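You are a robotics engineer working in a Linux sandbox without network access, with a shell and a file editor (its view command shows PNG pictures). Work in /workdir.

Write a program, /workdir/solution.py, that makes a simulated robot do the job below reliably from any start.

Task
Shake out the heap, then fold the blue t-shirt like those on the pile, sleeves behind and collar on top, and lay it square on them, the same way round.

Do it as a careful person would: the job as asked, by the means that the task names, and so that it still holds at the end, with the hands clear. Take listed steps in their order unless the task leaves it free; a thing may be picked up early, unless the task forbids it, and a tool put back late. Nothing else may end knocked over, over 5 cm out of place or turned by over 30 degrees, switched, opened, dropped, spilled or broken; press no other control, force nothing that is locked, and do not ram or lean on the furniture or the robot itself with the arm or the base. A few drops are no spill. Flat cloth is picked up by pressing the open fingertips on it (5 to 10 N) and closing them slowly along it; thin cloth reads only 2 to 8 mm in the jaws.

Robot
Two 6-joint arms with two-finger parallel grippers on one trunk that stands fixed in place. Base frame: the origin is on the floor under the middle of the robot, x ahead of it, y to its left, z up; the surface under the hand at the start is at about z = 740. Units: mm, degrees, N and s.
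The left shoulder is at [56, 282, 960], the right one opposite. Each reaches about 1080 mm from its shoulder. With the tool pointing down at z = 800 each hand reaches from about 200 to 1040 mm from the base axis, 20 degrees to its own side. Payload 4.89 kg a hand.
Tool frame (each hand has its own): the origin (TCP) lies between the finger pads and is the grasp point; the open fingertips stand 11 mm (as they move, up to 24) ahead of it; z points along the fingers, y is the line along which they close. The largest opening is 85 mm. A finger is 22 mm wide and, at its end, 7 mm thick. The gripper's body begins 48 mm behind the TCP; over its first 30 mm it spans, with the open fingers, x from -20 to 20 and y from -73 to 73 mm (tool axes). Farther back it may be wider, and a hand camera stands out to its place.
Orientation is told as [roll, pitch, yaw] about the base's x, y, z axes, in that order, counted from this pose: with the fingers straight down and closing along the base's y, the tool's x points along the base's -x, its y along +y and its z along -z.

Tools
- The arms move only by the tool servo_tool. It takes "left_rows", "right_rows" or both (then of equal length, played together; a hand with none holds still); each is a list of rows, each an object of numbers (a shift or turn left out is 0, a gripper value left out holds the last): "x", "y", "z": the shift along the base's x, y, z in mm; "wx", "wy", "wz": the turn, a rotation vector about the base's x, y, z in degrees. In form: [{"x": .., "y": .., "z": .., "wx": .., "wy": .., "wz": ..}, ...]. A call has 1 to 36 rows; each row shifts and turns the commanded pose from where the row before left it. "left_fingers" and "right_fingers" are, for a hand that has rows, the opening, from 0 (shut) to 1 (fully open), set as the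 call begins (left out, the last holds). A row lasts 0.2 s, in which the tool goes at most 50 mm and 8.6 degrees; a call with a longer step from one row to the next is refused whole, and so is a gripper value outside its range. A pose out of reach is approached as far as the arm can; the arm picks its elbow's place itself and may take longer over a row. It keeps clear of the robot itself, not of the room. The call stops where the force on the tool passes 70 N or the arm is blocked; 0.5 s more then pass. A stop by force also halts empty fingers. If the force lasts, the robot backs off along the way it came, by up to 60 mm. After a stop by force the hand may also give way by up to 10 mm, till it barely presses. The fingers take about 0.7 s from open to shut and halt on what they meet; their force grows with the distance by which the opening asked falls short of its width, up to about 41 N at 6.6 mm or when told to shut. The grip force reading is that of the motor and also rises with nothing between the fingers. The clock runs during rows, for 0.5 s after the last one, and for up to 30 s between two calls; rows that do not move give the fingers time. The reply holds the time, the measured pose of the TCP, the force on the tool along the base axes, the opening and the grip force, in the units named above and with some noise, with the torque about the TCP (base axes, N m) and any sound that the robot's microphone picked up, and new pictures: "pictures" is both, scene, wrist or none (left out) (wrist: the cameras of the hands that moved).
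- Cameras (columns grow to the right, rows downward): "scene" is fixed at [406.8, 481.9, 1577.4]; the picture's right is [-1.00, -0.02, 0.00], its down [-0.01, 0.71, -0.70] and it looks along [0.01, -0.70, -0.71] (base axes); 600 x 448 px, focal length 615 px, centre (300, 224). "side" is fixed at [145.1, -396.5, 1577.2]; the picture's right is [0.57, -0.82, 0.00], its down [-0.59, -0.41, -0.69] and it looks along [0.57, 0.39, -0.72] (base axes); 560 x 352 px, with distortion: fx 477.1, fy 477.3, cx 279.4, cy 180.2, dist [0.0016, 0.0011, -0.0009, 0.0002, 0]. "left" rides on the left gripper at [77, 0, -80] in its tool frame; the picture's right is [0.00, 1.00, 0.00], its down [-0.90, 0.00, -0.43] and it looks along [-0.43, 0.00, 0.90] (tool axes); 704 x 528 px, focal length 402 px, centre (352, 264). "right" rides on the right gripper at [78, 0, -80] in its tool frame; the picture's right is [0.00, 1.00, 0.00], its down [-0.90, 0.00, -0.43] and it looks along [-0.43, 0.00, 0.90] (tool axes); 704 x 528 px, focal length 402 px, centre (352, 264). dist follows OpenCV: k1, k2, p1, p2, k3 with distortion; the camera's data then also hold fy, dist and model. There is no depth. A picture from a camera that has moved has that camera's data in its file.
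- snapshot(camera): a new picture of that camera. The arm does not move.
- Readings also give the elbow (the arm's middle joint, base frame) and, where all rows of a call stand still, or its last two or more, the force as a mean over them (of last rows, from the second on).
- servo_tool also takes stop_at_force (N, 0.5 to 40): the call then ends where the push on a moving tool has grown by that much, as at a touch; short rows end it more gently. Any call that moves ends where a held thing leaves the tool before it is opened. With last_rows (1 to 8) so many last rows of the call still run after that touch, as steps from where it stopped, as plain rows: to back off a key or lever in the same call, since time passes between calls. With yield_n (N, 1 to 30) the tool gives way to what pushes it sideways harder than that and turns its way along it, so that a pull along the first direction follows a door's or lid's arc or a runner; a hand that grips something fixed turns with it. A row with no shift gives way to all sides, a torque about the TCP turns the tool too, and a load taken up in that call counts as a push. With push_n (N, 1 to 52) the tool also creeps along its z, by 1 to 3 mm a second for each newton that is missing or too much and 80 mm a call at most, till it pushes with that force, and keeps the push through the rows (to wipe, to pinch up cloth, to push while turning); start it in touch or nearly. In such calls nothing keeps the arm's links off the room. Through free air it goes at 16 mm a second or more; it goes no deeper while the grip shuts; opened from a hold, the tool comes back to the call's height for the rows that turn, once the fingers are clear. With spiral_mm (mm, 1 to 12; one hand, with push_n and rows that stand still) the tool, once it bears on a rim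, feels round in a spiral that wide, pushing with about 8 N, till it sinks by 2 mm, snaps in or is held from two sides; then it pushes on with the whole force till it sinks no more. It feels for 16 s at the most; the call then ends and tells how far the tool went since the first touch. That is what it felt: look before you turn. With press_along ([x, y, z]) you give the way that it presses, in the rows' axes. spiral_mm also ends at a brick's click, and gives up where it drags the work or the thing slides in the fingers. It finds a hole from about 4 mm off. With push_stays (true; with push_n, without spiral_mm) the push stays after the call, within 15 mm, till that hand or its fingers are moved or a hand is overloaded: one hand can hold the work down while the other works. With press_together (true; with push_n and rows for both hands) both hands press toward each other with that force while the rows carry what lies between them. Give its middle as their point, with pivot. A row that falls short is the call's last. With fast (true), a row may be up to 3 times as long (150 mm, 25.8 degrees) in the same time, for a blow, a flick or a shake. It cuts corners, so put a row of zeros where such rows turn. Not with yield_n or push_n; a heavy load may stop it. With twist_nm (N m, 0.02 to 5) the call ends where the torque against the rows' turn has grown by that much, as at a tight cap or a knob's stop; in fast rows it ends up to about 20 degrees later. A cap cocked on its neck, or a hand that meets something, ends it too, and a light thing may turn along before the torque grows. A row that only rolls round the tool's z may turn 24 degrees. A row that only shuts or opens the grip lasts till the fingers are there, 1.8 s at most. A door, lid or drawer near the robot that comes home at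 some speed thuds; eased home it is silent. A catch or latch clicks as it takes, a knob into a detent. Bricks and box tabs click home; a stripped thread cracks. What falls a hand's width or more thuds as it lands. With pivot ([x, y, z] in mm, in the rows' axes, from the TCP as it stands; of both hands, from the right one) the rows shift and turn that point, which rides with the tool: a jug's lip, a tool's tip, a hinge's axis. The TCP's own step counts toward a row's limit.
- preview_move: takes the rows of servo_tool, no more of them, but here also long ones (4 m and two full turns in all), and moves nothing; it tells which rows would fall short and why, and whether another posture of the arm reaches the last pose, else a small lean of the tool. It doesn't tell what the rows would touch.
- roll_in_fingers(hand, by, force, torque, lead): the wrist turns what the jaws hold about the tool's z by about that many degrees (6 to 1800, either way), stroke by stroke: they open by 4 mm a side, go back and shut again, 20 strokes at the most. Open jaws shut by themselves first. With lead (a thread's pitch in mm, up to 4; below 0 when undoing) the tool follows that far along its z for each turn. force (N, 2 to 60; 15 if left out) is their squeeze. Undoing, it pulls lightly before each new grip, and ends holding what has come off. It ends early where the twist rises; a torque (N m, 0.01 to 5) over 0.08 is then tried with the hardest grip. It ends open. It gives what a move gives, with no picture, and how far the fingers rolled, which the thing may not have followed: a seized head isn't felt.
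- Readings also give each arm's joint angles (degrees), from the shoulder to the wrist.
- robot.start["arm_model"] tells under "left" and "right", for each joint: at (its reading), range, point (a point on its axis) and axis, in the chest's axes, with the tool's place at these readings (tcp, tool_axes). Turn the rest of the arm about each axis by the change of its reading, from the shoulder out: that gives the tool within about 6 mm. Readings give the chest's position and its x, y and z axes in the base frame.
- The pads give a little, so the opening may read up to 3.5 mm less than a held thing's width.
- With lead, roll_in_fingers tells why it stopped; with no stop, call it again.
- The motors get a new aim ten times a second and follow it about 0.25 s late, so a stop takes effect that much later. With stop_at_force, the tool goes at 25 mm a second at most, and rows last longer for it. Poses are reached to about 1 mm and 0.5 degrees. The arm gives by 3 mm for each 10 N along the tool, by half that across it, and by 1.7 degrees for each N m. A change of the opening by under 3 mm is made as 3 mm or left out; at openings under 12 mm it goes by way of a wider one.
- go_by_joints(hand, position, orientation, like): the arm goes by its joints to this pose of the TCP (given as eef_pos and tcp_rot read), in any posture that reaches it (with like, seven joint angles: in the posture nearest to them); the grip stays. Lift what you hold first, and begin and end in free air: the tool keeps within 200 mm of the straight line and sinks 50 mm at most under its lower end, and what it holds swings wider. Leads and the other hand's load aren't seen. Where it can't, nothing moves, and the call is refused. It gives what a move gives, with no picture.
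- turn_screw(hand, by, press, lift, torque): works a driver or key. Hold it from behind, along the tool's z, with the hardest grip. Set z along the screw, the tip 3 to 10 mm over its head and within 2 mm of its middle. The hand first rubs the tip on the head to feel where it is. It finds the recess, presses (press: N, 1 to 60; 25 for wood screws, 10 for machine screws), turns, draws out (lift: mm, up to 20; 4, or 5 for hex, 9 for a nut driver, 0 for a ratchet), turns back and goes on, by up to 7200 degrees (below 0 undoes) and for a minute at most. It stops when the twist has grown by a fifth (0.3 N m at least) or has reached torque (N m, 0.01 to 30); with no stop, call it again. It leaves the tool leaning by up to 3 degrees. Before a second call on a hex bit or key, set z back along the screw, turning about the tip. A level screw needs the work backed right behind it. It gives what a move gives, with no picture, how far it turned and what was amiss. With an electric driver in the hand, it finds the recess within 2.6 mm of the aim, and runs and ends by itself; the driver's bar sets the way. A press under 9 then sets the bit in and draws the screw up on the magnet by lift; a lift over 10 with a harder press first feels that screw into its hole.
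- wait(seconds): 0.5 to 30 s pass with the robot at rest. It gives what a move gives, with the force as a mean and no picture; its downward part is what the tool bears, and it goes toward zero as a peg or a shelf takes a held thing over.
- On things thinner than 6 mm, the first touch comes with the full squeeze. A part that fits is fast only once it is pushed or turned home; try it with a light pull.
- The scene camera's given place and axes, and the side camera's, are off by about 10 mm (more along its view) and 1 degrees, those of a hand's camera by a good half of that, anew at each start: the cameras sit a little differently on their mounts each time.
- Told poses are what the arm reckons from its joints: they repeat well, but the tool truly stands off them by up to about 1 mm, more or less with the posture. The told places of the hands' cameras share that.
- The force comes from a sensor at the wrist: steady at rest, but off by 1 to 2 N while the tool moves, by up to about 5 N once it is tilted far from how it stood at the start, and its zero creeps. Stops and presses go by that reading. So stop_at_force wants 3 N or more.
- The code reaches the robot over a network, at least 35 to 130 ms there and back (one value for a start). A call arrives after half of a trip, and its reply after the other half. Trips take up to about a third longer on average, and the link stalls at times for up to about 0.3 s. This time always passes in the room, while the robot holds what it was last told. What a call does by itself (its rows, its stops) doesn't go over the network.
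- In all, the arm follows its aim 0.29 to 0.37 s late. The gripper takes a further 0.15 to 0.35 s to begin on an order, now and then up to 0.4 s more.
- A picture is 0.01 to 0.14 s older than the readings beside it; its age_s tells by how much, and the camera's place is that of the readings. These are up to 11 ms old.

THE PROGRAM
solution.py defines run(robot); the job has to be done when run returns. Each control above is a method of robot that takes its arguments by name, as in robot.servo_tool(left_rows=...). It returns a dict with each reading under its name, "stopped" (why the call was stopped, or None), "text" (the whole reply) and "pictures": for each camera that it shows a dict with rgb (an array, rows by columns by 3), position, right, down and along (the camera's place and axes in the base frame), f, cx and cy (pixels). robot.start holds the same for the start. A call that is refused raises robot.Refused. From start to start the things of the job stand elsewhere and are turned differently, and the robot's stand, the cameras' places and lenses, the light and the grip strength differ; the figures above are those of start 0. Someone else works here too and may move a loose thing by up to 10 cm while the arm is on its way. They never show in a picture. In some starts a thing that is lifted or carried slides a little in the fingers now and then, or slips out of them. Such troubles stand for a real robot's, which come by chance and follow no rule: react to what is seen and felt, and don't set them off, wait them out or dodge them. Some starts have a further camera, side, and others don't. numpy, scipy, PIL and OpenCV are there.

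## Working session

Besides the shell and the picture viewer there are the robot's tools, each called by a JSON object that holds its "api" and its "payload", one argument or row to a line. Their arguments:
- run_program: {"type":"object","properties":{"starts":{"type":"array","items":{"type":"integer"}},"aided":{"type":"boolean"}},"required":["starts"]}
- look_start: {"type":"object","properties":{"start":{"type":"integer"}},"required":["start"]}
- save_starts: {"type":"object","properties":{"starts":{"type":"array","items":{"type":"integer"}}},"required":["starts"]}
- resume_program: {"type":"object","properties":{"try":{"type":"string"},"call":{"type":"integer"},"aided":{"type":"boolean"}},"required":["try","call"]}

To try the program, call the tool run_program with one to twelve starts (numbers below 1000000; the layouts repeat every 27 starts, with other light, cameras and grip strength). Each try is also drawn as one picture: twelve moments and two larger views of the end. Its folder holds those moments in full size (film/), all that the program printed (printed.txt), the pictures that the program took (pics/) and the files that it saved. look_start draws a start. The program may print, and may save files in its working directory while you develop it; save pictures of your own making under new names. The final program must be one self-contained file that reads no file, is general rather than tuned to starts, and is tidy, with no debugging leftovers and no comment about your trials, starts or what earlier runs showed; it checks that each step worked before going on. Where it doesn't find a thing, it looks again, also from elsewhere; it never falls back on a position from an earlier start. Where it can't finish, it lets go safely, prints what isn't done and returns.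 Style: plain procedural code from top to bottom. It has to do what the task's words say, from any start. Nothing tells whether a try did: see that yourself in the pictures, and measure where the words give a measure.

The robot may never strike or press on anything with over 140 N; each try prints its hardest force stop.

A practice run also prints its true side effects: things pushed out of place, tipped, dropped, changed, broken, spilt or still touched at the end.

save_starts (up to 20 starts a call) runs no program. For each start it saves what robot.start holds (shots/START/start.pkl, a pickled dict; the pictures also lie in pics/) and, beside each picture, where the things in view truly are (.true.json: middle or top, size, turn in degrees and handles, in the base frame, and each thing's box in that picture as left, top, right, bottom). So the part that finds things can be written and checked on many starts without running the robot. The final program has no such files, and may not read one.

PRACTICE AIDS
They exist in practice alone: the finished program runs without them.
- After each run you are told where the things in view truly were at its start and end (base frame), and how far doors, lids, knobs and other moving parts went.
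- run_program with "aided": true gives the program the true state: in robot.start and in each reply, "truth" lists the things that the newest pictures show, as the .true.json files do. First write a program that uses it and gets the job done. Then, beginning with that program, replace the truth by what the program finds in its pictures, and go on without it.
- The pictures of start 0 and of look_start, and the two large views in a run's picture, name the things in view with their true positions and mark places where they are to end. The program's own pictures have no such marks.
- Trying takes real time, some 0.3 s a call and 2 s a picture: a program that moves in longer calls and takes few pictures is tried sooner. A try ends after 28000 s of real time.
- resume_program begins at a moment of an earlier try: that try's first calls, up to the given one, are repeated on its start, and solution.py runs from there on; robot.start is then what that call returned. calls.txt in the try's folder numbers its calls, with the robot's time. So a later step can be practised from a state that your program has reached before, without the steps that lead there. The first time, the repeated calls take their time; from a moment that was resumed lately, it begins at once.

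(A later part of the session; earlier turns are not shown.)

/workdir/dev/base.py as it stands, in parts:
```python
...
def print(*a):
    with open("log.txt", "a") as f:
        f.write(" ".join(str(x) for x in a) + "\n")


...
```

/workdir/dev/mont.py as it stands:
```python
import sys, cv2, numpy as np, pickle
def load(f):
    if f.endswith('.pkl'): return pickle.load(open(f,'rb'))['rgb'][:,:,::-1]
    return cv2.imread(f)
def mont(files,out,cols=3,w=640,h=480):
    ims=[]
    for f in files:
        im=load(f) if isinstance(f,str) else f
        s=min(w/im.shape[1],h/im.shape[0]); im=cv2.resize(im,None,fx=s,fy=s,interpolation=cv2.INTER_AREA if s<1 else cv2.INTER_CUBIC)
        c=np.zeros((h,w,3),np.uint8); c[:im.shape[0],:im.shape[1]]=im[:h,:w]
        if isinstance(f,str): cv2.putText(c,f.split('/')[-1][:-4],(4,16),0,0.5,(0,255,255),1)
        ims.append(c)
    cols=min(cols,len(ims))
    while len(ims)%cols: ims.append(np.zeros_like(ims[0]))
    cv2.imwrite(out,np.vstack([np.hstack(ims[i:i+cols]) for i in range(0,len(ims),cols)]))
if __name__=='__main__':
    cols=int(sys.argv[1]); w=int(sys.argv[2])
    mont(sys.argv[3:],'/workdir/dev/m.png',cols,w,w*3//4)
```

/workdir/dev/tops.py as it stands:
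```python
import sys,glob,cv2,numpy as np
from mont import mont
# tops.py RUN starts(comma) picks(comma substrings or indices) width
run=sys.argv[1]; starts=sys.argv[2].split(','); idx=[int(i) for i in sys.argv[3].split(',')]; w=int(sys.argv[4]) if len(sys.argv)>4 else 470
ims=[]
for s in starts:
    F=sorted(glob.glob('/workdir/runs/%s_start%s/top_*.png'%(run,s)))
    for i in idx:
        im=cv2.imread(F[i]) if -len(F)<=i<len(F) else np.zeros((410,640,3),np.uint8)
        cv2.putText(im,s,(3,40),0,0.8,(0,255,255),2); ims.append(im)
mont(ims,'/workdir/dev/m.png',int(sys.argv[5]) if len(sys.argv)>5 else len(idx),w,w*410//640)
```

View /workdir/dev/m.png

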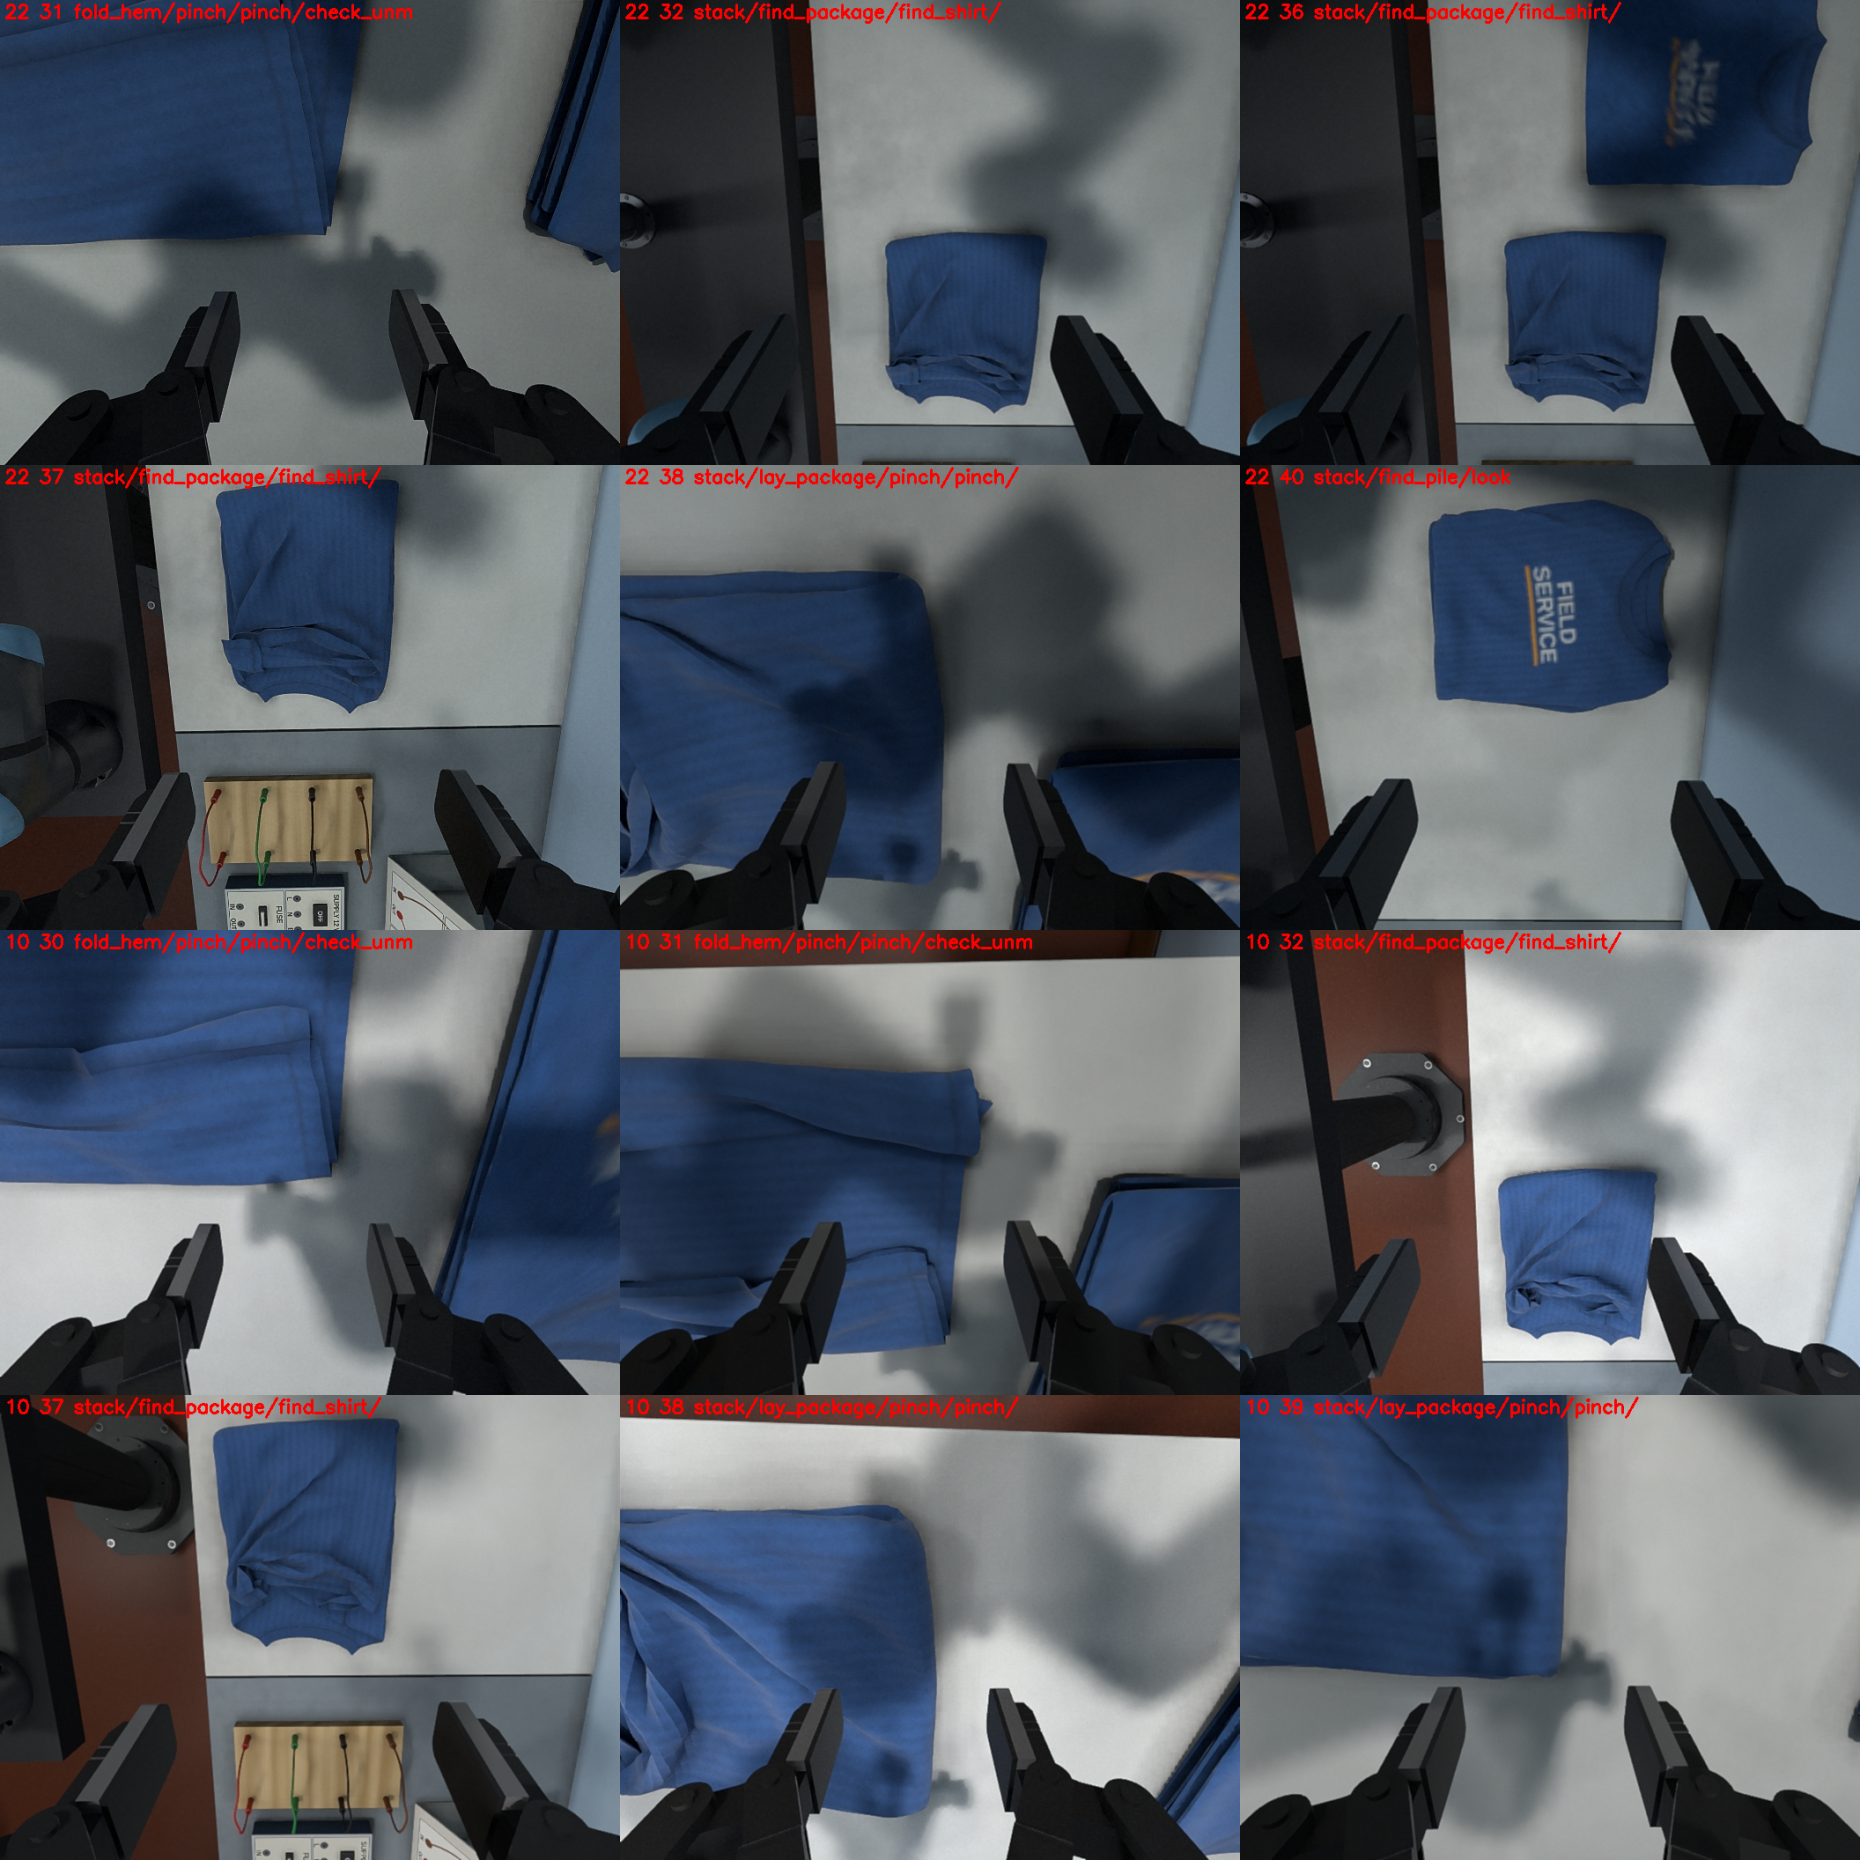

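```bash
cd /workdir/runs; ls; for r in $(ls | cut -c1-3 | sort -u); do d=$(ls -d ${r}_* | head -1); echo "$d: $(grep -o '^def [a-z_0-9]*' $d/solution.py | cut -c5- | tail -9 | tr '\n' ' ')"; done; ls ../dev/old
```

```text
002_start1
004_start0
005_start1
005_start10
005_start11
005_start12
005_start2
005_start3
005_start4
005_start5
005_start6
005_start7
005_start8
005_start9
006_start13
006_start14
006_start15
006_start16
006_start17
006_start18
006_start19
006_start20
006_start21
006_start23
006_start25
006_start26
007_start10
008_start10
009_start10
010_start10
011_start10
012_start10
013_start10
014_start10
015_start10
016_start0
017_start10
018_start10
019_start10
020_start10
021_start10
022_start10
023_start10
024_start10
025_start10
026_start10
027_start10
028_start10
029_start10
030_start10
031_start10
032_start0
032_start10
032_start18
032_start19
032_start2
032_start21
032_start22
032_start24
032_start26
032_start4
032_start7
032_start8
033_start0
033_start1
033_start10
033_start12
033_start22
033_start4
034_start10
034_start17
034_start18
034_start22
034_start4
034_start7
002_start1: 
004_start0: pos rot note begin rows_between path go snap run 
005_start1: pos rot note begin rows_between path go snap run 
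006_start13: pos rot note begin rows_between path go snap run 
007_start10: rows_between path go snap ik truth fingers pinch run 
008_start10: path go snap ik truth fingers pinch see run 
009_start10: path go snap ik truth fingers pinch see run 
010_start10: ik truth fingers pinch see pinch2 shake park_look run 
011_start10: fingers pinch see pinch2 shake park_look lean arc run 
012_start10: fingers pinch see pinch2 shake park_look lean arc run 
013_start10: fingers pinch see pinch2 shake park_look lean arc run 
014_start10: pinch see pinch2 shake park_look lean arc aim run 
015_start10: pinch see pinch2 shake park_look lean arc aim run 
016_start0: see pinch2 shake park_look lean arc aim tr run 
017_start10: pinch see pinch2 shake park_look lean arc aim run 
018_start10: see pinch2 shake park_look lean arc aim tuck run 
019_start10: pinch see pinch2 shake park_look lean arc aim run 
020_start10: pinch see pinch2 shake park_look lean arc aim run 
021_start10: park_look lean arc aim span reach both tuck run 
022_start10: shake park_look lean arc aim span reach both run 
023_start10: shake park_look lean arc aim span reach both run 
024_start10: shake park_look lean arc aim span reach both run 
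025_start10: lean arc aim span reach both  tuck run 
026_start10: park_look lean arc aim span reach both tool run 
027_start10: arc aim span reach both   release run 
028_start10: reach both   release tool pair mv run 
029_start10: arc aim span reach both   release run 
030_start10: note servo snap truth begin park pair mv run 
031_start10: servo snap truth begin park pair mv hold run 
032_start0: edge_pixels fit_table survey_table run log where shirt_truth keep run 
033_start0: log where shirt_truth keep draw inspect_logged pinch box_of run 
034_start10: log where shirt_truth keep draw inspect_logged pinch box_of run 
e1.py
e10.py
e11.py
e12.py
e13.py
e14.py
e15.py
e16.py
e17.py
e18.py
e19.py
e2.py
e20.py
e21.py
e22.py
e23.py
e24.py
e25.py
e26.py
e3.py
e4.py
e5.py
e6.py
e7.py
e8.py
e9.py
motion_old.pygrep: 002_start1/solution.py: No such file or directory
```

```bash
cd /workdir/dev/old; for i in 11 12 13 14 15 16 17 18 19 20 21 22 23 24 25 26; do echo "== e$i"; sed -n '/^def run/,$p' e$i.py | cut -c1-170 | head -9; done | head -170
```

```text
== e11
def run(robot):
    begin(robot)
    V = rpy(0, 0, -90)
    go("left", [600, 430, 1250], rpy(0, 0, 0))
    snap("left", "a")
    print(S["truth"])
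    go("left", [515, 520, 900], V, f=0.0)
    go("left", [515, 520, 772], V)
    go("left", [600, 520, 772], V, stop_at_force=20)
== e12
def run(robot):
    begin(robot)
    V = rpy(0, 0, 0)
    go("right", [450, -350, 1100], V)
    go("left", *aim([530, 500, 1300], [530, 500, 700]))
    snap("left"); tr("a")
    go("left", *aim([380, 380, 1150], [600, 560, 700]))
    snap("left")
    go("left", *aim([520, 150, 1000], [560, 600, 700], (0, 1, 0.3)))
== e13
def run(robot):
    begin(robot)
    pinch2(([473, 358], rpy(0, 0, -40)), ([858, -82], rpy(0, 0, -36)), width=40)
    V = rpy(0, 0, -90); W = rpy(0, 0, -83)
    path(left=[([500, 330, 1000], rpy(0, 0, -55)), ([480, 210, 1310], W)],
         right=[([780, -150, 1000], rpy(0, 0, -55)), ([410, -330, 1310], W)], tag="lift")
    path(left=[([486, 260, 1310], None)], right=[([404, -380, 1310], None)], tag="stretch", stop_at_force=3)
    L, Rr = pos("left"), pos("right")
    path(left=[(L - [0, 4, 0], None)], right=[(Rr + [0, 4, 0], None)])
== e14
def run(robot):
    begin(robot)
    V = rpy(0, 0, -90)
    fingers("left", 0.47)
    go("left", pos("left") + [0, 0, 60])
    pinch2(([812, 276], V), None, width=40, above=830)
    go("right", None, V)
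    tuck(-225, 225, 0)
    park_look(name="a")
== e15
def run(robot):
    begin(robot)
    V0 = rpy(0, 0, 0)
    path(left=[([812, 50, 1050], V0)], right=[([585, -100, 1050], V0)], tag="pre")
    pinch2(([810, -37], V0), ([592, -37], V0), width=40, z0=790)
    c = np.array([701, -37]); r = 109 + 6
    def pair(c, yaw, z, tilt=0):
        u = np.array([np.cos(np.radians(yaw)), np.sin(np.radians(yaw))])
        R = lean(yaw, tilt, yaw - 90)
== e16
def run(robot):
    begin(robot)
    for (x, y, yaw, w, push) in [(577, -230, 0, 45, 7), (590, -90, 0, 65, 10), (590, 50, -90, 45, 7), (580, 190, -45, 45, 7)]:
        R = rpy(0, 0, yaw)
        go("left", *aim([430, y + 330, 930], [640, y - 80, 720], (0.3, -1, 0.5)))
        pinch2(None, ([x, y], R), width=w, push=push, z0=790)
        go("right", [x + 10, y, 840], R, step=20)
        snap("left")
        go("right", [x, y, 775], R, step=20)
== e17
def run(robot):
    begin(robot)
    V = rpy(0, 0, -90)
    fingers("left", 0.6)
    go("left", pos("left") + [0, 0, 100])
    go("left", [812, 200, 950], V)
    snap("left")
    pinch2(([815, 276], V), None, width=44, above=830)
    go("right", None, V)
== e18
def run(robot):
    begin(robot)
    V0 = rpy(0, 0, 0)
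    path(left=[([812, 50, 1000], V0)], right=[([585, -100, 1000], V0)], tag="pre")
    pinch2(([832, -24], V0), ([582, -24], V0), width=65, z0=790, push=10)
    c = np.array([707, -24]); r = 125 + 4
    def pair(c, yaw, z, tilt=0):
        u = np.array([np.cos(np.radians(yaw)), np.sin(np.radians(yaw))])
        R = lean(yaw, tilt, yaw - 90)
== e19
def run(robot):
    begin(robot)
    V0 = rpy(0, 0, 0)
    path(left=[([812, 50, 1000], V0)], right=[([585, -100, 1000], V0)], tag="pre")
    pinch2(([806, -24], V0), ([608, -24], V0), width=80, z0=790, push=16)
    c = np.array([707, -24]); r = 99 + 3
    def pair(c, yaw, z, tilt=0):
        u = np.array([np.cos(np.radians(yaw)), np.sin(np.radians(yaw))])
        R = lean(yaw, tilt, yaw - 90)
== e20
def run(robot):
    begin(robot)
    y = -198; r = 72
    def tool(s, tilt, out=12):
        return Rot.from_rotvec([0, -tilt, 0], degrees=True).as_matrix() @ Rot.from_rotvec([-s * out, 0, 0], degrees=True).as_matrix() @ rpy(0, 0, -90 * s)
    def mv(W, **kw):
        both([([x, y + r, z], tool(1, t)) for x, z, t in W], [([x, y - r, z], tool(-1, t)) for x, z, t in W], **kw)
    path(left=[([560, 50, 1000], tool(1, 0))], right=[([560, -330, 1000], tool(-1, 0))], tag="pre")
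    pinch2(([560, y + r], tool(1, 0)), ([560, y - r], tool(-1, 0)), width=56, z0=795, push=12)
== e21
def run(robot):
    begin(robot)
    pinch2(([473, 358], rpy(0, 0, -40)), ([842, -104], rpy(0, 0, -36)), width=44, push=8)
    V = rpy(0, 0, -90); W = rpy(0, 0, -80)
    path(left=[([500, 330, 1000], rpy(0, 0, -55)), ([500, 210, 1310], W)],
         right=[([780, -150, 1000], rpy(0, 0, -55)), ([400, -330, 1310], W)], tag="lift")
    path(left=[([510, 265, 1310], None)], right=[([390, -385, 1310], None)], tag="stretch", stop_at_force=3)
    L, Rr = pos("left"), pos("right")
    path(left=[(L - [0, 4, 0], None)], right=[(Rr + [0, 4, 0], None)])
== e22
def run(robot):
    begin(robot)
    path(left=[([700, 200, 1100], rpy(0, 0, -90)), ([792, 50, 1000], tool(1, 0, 0, 6))], right=[([560, -200, 1100], rpy(0, 0, 0)), ([600, -100, 1000], tool(-1, 0, 0, 14))
    pinch2(([789, -24], tool(1, 0, 0, 6)), ([636, -24], tool(-1, 0, 0, 14)), width=80, z0=790, push=16)
    c = np.array([712.5, -24]); r = 76.5 + 2
    def pair(c, yaw, z, tilt=0):
        u = np.array([np.cos(np.radians(yaw)), np.sin(np.radians(yaw))])
        return ([*(c + r * u), z], tool(1, yaw, tilt, 6)), ([*(c - r * u), z], tool(-1, yaw, tilt, 14))
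    def mv(W, **kw):
== e23
def run(robot):
    begin(robot)
    pinch2(([490, 228], rpy(0, 0, -40)), ([850, -84], rpy(0, 0, -36)), width=44, push=7)
    V = rpy(0, 0, -90)
    both([([520, 220, 1000], rpy(0, 0, -55)), ([700, 130, 1330], V)],
         [([800, -150, 1000], rpy(0, 0, -55)), ([700, -320, 1330], V)], tag="lift")
    path(left=[([700, 180, 1330], None)], right=[([700, -370, 1330], None)], tag="stretch", stop_at_force=3)
    L, Rr = pos("left"), pos("right")
    path(left=[(L - [0, 4, 0], None)], right=[(Rr + [0, 4, 0], None)])
== e24
def run(robot):
    begin(robot)
    V0 = rpy(0, 0, 0)
    path(left=[([712, 300, 950], V0)], right=[([500, 150, 950], V0)], tag="pre")
    pinch2(([708, 250], V0), ([511, 248], V0), width=56, z0=795, push=12)
    P = [(610, 238, 820, 0), (608, 130, 930, 0), (605, -30, 980, 10), (602, -200, 920, 25), (600, -320, 800, 35), (600, -335, 776, 35)]
    both([([x + 100, y, z], Rx(t) @ V0) for x, y, z, t in P], [([x - 100, y, z], Rx(t) @ V0) for x, y, z, t in P], step=35, tag="hem")
    snap("scene")
    release([0, -30, 40])
== e25
def run(robot):
    begin(robot)
    V0 = tool(0)
    move({"left": [([480, 330, 1000], V0)], "right": [([720, 100, 1000], V0)]})
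    pinch({"left": ([511, 248], V0), "right": ([708, 250], V0)}, width=56, push=12, top=755)
    P = [(610, 238, 820, 0), (608, 130, 930, 0), (605, -30, 980, 0), (602, -200, 920, 10), (600, -320, 800, 15), (600, -335, 778, 15)]
    mv([pair([x, y], [-1, 0], z, 100, tool(0, t, Y)) for x, y, z, t in P], step=35)
    snap("scene")
    let_go(HANDS, [0, -15, 45])
== e26
def run(robot):
    begin(robot)
    move({"left": [([480, 50, 1000], tool(0))], "right": [([700, -100, 1000], tool(0))]})
    L, R = hold([595, -70], 0, 0, 88)
    pinch({"left": (L[0], L[1]), "right": (R[0], R[1])}, width=56, push=12, top=765)
    snap("scene")
    r = 90
    mv([hold([595, -75], 0, 810, r), hold([595, -170], 0, 980, r), hold([595, -280], 0, 1130, r)], step=35)
    snap("scene")
```

```bash
cd /workdir/dev; python3 - <<'E'
import cv2,numpy as np
for s in (22,):
    im=cv2.imread('/workdir/runs/034_start%d/film.png'%s); print(im.shape)
    h=im.shape[0]; cv2.imwrite('m.png',im[int(h*0.52):])
E
```

```text
(1000, 1280, 3)
```

View /workdir/dev/m.png

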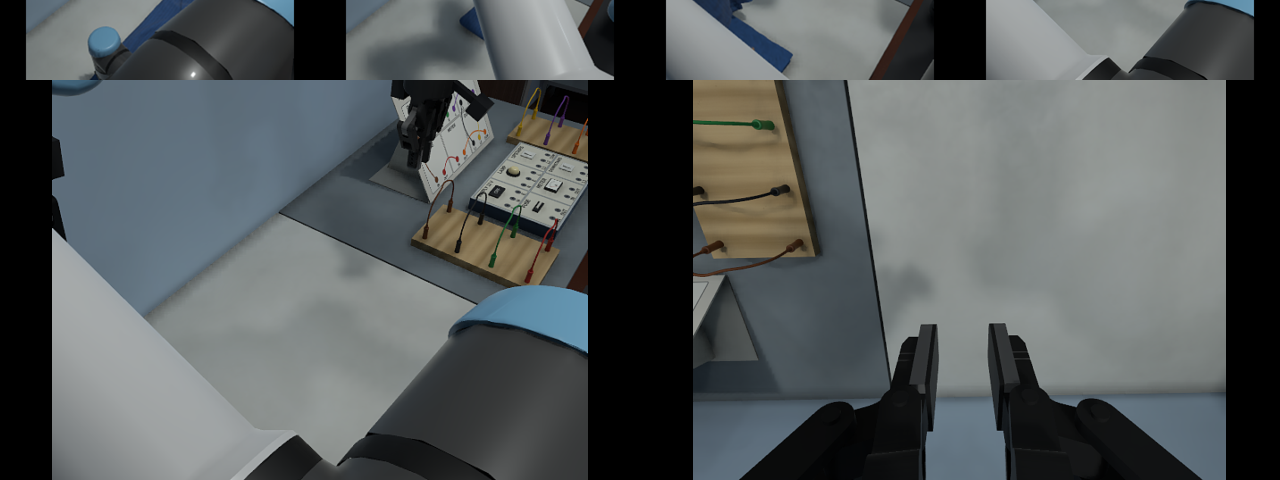

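```bash
cd /workdir/runs; for s in 034_start{10,22,17,4,18,7}; do echo $s; grep -A2 -E "^#[0-9]+ lay_diagonally t=" $s/log.txt | tail -2 | cut -c1-80; grep PINCH $s/log.txt | sed -n 2,3p; grep "snap.*lay_face_up/find" $s/log.txt | cut -c50-330;  grep "snap.*lay_face_down/find" $s/log.txt | cut -c50-330; done; cd ../dev; python3 tops.py 034 7,17 1,2,3 600
```

```text
034_start10
     left [449.2, 371.6, 790.1] [-0.2, 0.3, -90.0] F [0.3, -0.9, -0.2] w 2.3 42.
     right [448.9, -381.5, 789.9] [0.1, -0.1, -89.8] F [0.9, 2.0, 0.1] w 3.7 9.2
PINCH {'right': ([801.0, -105.0], -43)}
PINCH {'left': ([896.0, 259.0], -92)}
[([[454.0, 408.0, 762.0], [656.0, 95.0, 741.0], [415.0, -370.0, 758.0], [879.0, 105.0, 741.0]], [731.0, -234.0, 742.0], 817.0, [[390.0, -370.0, 745.0], [699.0, -305.0, 742.0], [882.0, 131.0, 742.0], [443.0, 405.0, 766.0]]), ([724.0, 529.0, 769.0], -94.0), ([740.0, 527.0, 749.0], -
 [([[910.0, 296.0, 742.0], [612.0, 274.0, 742.0], [376.0, -192.0, 682.0], [678.0, -195.0, 741.0]], [674.0, -360.0, 742.0], 767.0, [[391.0, -245.0, 738.0], [800.0, -365.0, 748.0], [942.0, 285.0, 755.0], [579.0, 297.0, 742.0]])]
034_start22
     left [370.7, 382.6, 790.1] [-3.9, 0.4, -90.5] F [0.3, -1.5, 0.0] w 4.0 20.5
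     right [372.4, -382.1, 789.7] [-3.2, -0.2, -89.7] F [0.3, 2.5, 0.6] w 3.2 24
PINCH {'right': ([696.0, -103.0], -41)}
PINCH {'left': ([814.0, 251.0], -82)}
[([[371.0, 395.0, 782.0], [596.0, 74.0, 741.0], [358.0, -383.0, 761.0], [753.0, 120.0, 741.0]], [633.0, -233.0, 742.0], 815.0, [[339.0, -391.0, 753.0], [601.0, -307.0, 742.0], [762.0, 146.0, 746.0], [368.0, 400.0, 775.0]]), ([412.0, 550.0, 769.0], -89.0)]
 [([[824.0, 284.0, 745.0], [512.0, 236.0, 742.0], [371.0, -259.0, 741.0], [629.0, -195.0, 741.0]], [622.0, -385.0, 746.0], 778.0, [[325.0, -289.0, 753.0], [664.0, -396.0, 742.0], [826.0, 285.0, 758.0], [499.0, 240.0, 742.0]])]
034_start17
     left [538.9, 664.3, 793.3] [0.4, 0.1, -89.9] F [0.3, -0.6, 1.8] w 4.0 13.5 
     right [356.1, -83.2, 790.2] [0.1, -0.3, -90.0] F [0.0, 1.7, 0.1] w 2.9 41.7
PINCH {'right': ([674.0, 133.0], -54)}
PINCH {'left': ([812.0, 530.0], -85)}
[([[539.0, 682.0, 781.0], [626.0, 312.0, 742.0], [360.0, -60.0, 772.0], [784.0, 332.0, 741.0]], [582.0, 22.0, 742.0], 803.0, [[351.0, -59.0, 750.0], [536.0, -42.0, 742.0], [798.0, 356.0, 747.0], [539.0, 682.0, 781.0]]), ([639.0, 835.0, 769.0], -82.0), ([651.0, 851.0, 749.0], -84.0
 [([[902.0, 580.0, 754.0], [454.0, 542.0, 742.0], [381.0, 35.0, 741.0], [647.0, 118.0, 741.0]], [648.0, -75.0, 742.0], 767.0, [[338.0, 24.0, 757.0], [727.0, -97.0, 742.0], [902.0, 580.0, 754.0], [454.0, 542.0, 742.0]])]
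034_start4
     left [564.2, 466.7, 790.8] [0.4, -0.1, -90.0] F [-0.8, -0.9, 0.5] w 2.2 41.
     right [562.2, -282.1, 790.0] [0.0, 0.1, -89.7] F [-0.4, 0.6, 0.8] w 3.0 41.
PINCH {'right': ([787.0, -13.0], -42)}
PINCH {'left': ([982.0, 356.0], -60)}
[([[565.0, 484.0, 791.0], [668.0, 172.0, 742.0], [561.0, -281.0, 777.0], [860.0, 201.0, 741.0]], [719.0, -143.0, 742.0], 819.0, [[563.0, 489.0, 782.0], [526.0, -274.0, 749.0], [687.0, -216.0, 742.0], [866.0, 227.0, 749.0]]), ([791.0, 655.0, 769.0], -92.0), ([807.0, 656.0, 749.0], 
 [([[1034.0, 391.0, 743.0], [683.0, 380.0, 742.0], [483.0, -100.0, 676.0], [800.0, -94.0, 741.0]], [768.0, -259.0, 742.0], 767.0, [[490.0, -152.0, 735.0], [900.0, -265.0, 749.0], [1042.0, 387.0, 753.0], [660.0, 392.0, 742.0]])]
034_start18
     left [607.6, 326.0, 790.3] [0.3, -0.1, -90.1] F [-0.3, -1.0, 0.3] w 2.4 42.
     right [608.4, -435.0, 789.9] [0.2, 0.2, -90.1] F [0.5, 1.2, 0.0] w 2.7 42.2
PINCH {'right': ([839.0, -157.0], -42)}
PINCH {'left': ([1026.0, 193.0], -24)}
[([[608.0, 338.0, 791.0], [726.0, 24.0, 742.0], [599.0, -429.0, 765.0], [911.0, 56.0, 741.0]], [771.0, -287.0, 742.0], 818.0, [[606.0, 347.0, 788.0], [583.0, -422.0, 755.0], [738.0, -360.0, 742.0], [919.0, 82.0, 748.0]]), ([788.0, 507.0, 769.0], -94.0), ([804.0, 505.0, 749.0], -96
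 [([[1083.0, 220.0, 742.0], [727.0, 204.0, 742.0], [532.0, -279.0, 672.0], [820.0, -249.0, 741.0]], [821.0, -424.0, 742.0], 766.0, [[545.0, -337.0, 741.0], [947.0, -419.0, 744.0], [1090.0, 221.0, 752.0], [703.0, 217.0, 742.0]])]
034_start7
     left [762.1, 767.5, 791.7] [-0.2, 0.3, -90.0] F [-1.1, -2.8, 0.8] w 2.8 25.
     right [416.7, 60.8, 791.4] [-0.1, 0.1, -89.8] F [0.9, 2.2, 0.3] w 3.2 25.9 
[([[761.0, 793.0, 780.0], [671.0, 453.0, 741.0], [454.0, 47.0, 748.0], [834.0, 438.0, 741.0]], [556.0, 195.0, 742.0], 813.0, [[391.0, 152.0, 749.0], [467.0, 47.0, 750.0], [846.0, 461.0, 742.0], [761.0, 793.0, 780.0]]), ([584.0, 997.0, 769.0], -94.0), ([600.0, 994.0, 749.0], -97.0)
```

View /workdir/dev/m.png

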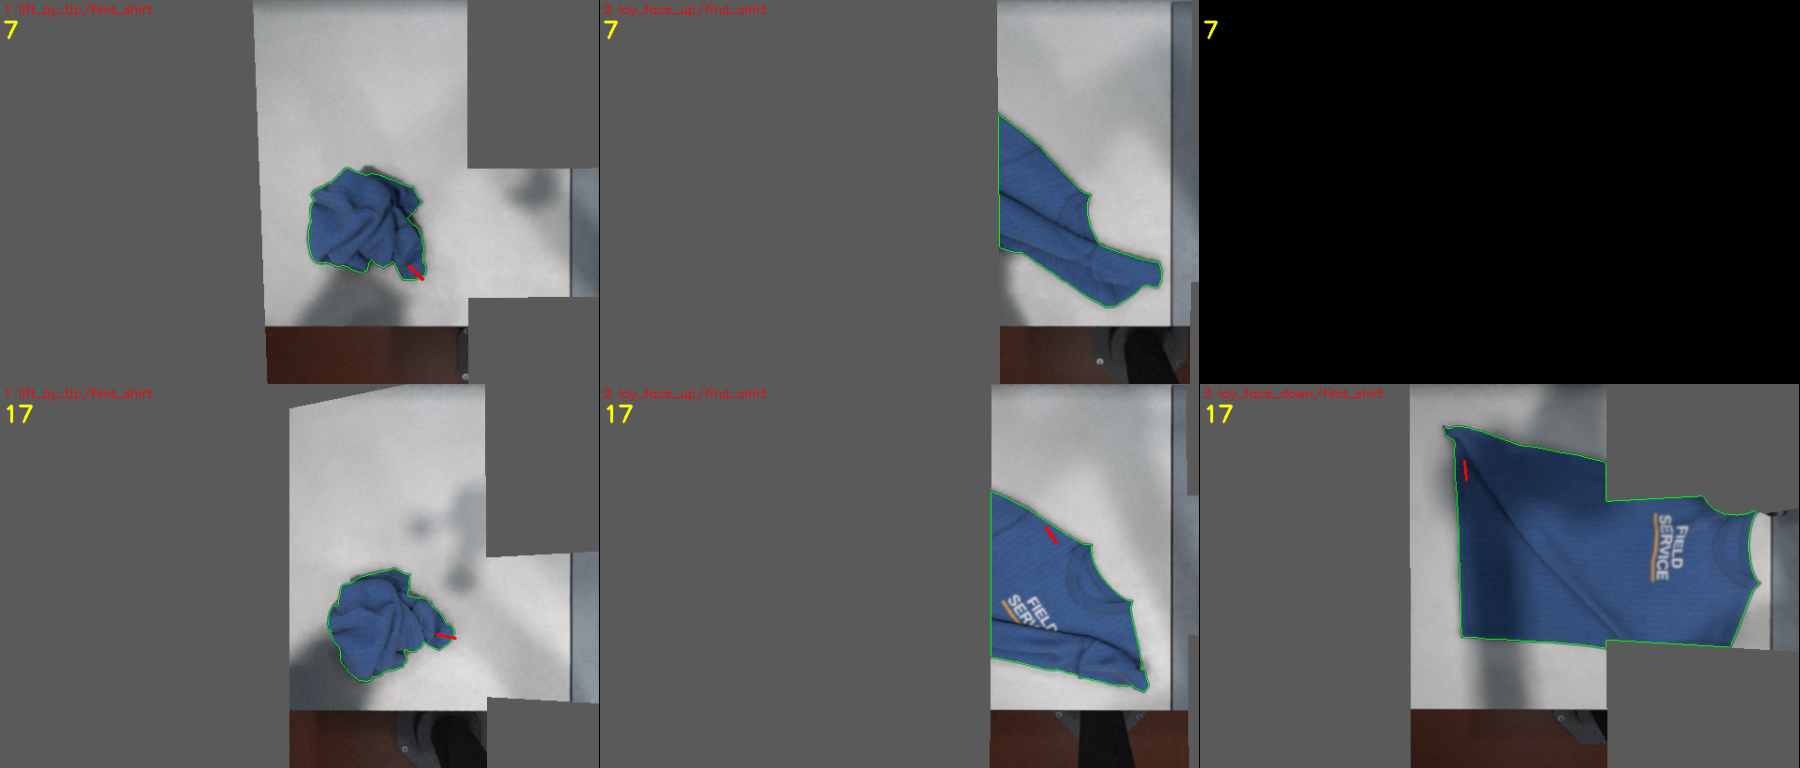

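```bash
cd /workdir/runs; grep -H . 03[34]*/printed.txt | cut -c1-160; for s in 03[34]_*; do echo $s $(grep -m3 "BOX find_pile" $s/log.txt | cut -c14-) "|" $(grep -m1 "BOX stack/find_pile" $s/log.txt | cut -c20-); done
```

```text
033_start0/printed.txt:Not done: stopped in row 3 (left hand): the held thing left the tool; the commanded pose is now the measured one
033_start1/printed.txt:Not done: stopped in row 3 (left hand): the held thing left the tool; the commanded pose is now the measured one
033_start10/printed.txt:Not done: the hem does not lie straight
033_start12/printed.txt:Not done: stopped in row 2 (left hand): the held thing left the tool; the commanded pose is now the measured one
033_start22/printed.txt:Trying again: the two views disagree about the lowest corner
033_start22/printed.txt:Trying again: the two views disagree about the lowest corner
033_start22/printed.txt:Not done: the two views disagree about the lowest corner
033_start4/printed.txt:Not done: the shirt is not where it was expected
034_start10/printed.txt:Not done: a hand fell short of its goal
034_start17/printed.txt:Not done: a hand fell short of its goal
034_start18/printed.txt:Not done: the cloth lies out of reach
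034_start22/printed.txt:Not done: the pile is not back in its place
034_start7/printed.txt:Not done: the shirt has not fallen open
033_start0 |
033_start1 |
033_start10 |
033_start12 |
033_start22 |
033_start4 |
034_start10 foot [549.2, 542.0] mid [723.4, 528.1] axis -4.5 w 270 l 349 | foot [549.6, 541.8] mid [724.0, 527.8] axis -4.6 w 270 l 350
034_start17 foot [463.6, 805.1] mid [636.8, 831.7] axis 8.7 w 270 l 351 |
034_start18 foot [610.8, 521.3] mid [785.6, 508.5] axis -4.2 w 271 l 351 |
034_start22 foot [234.4, 548.7] mid [409.2, 549.5] axis 0.3 w 270 l 350 | foot [234.5, 548.7] mid [409.4, 549.4] axis 0.2 w 270 l 350
034_start4 foot [614.0, 663.4] mid [788.5, 655.2] axis -2.7 w 270 l 349 | foot [614.1, 663.4] mid [788.5, 655.4] axis -2.6 w 269 l 349
034_start7 foot [410.5, 1012.4] mid [584.6, 997.7] axis -4.8 w 271 l 349 |
```

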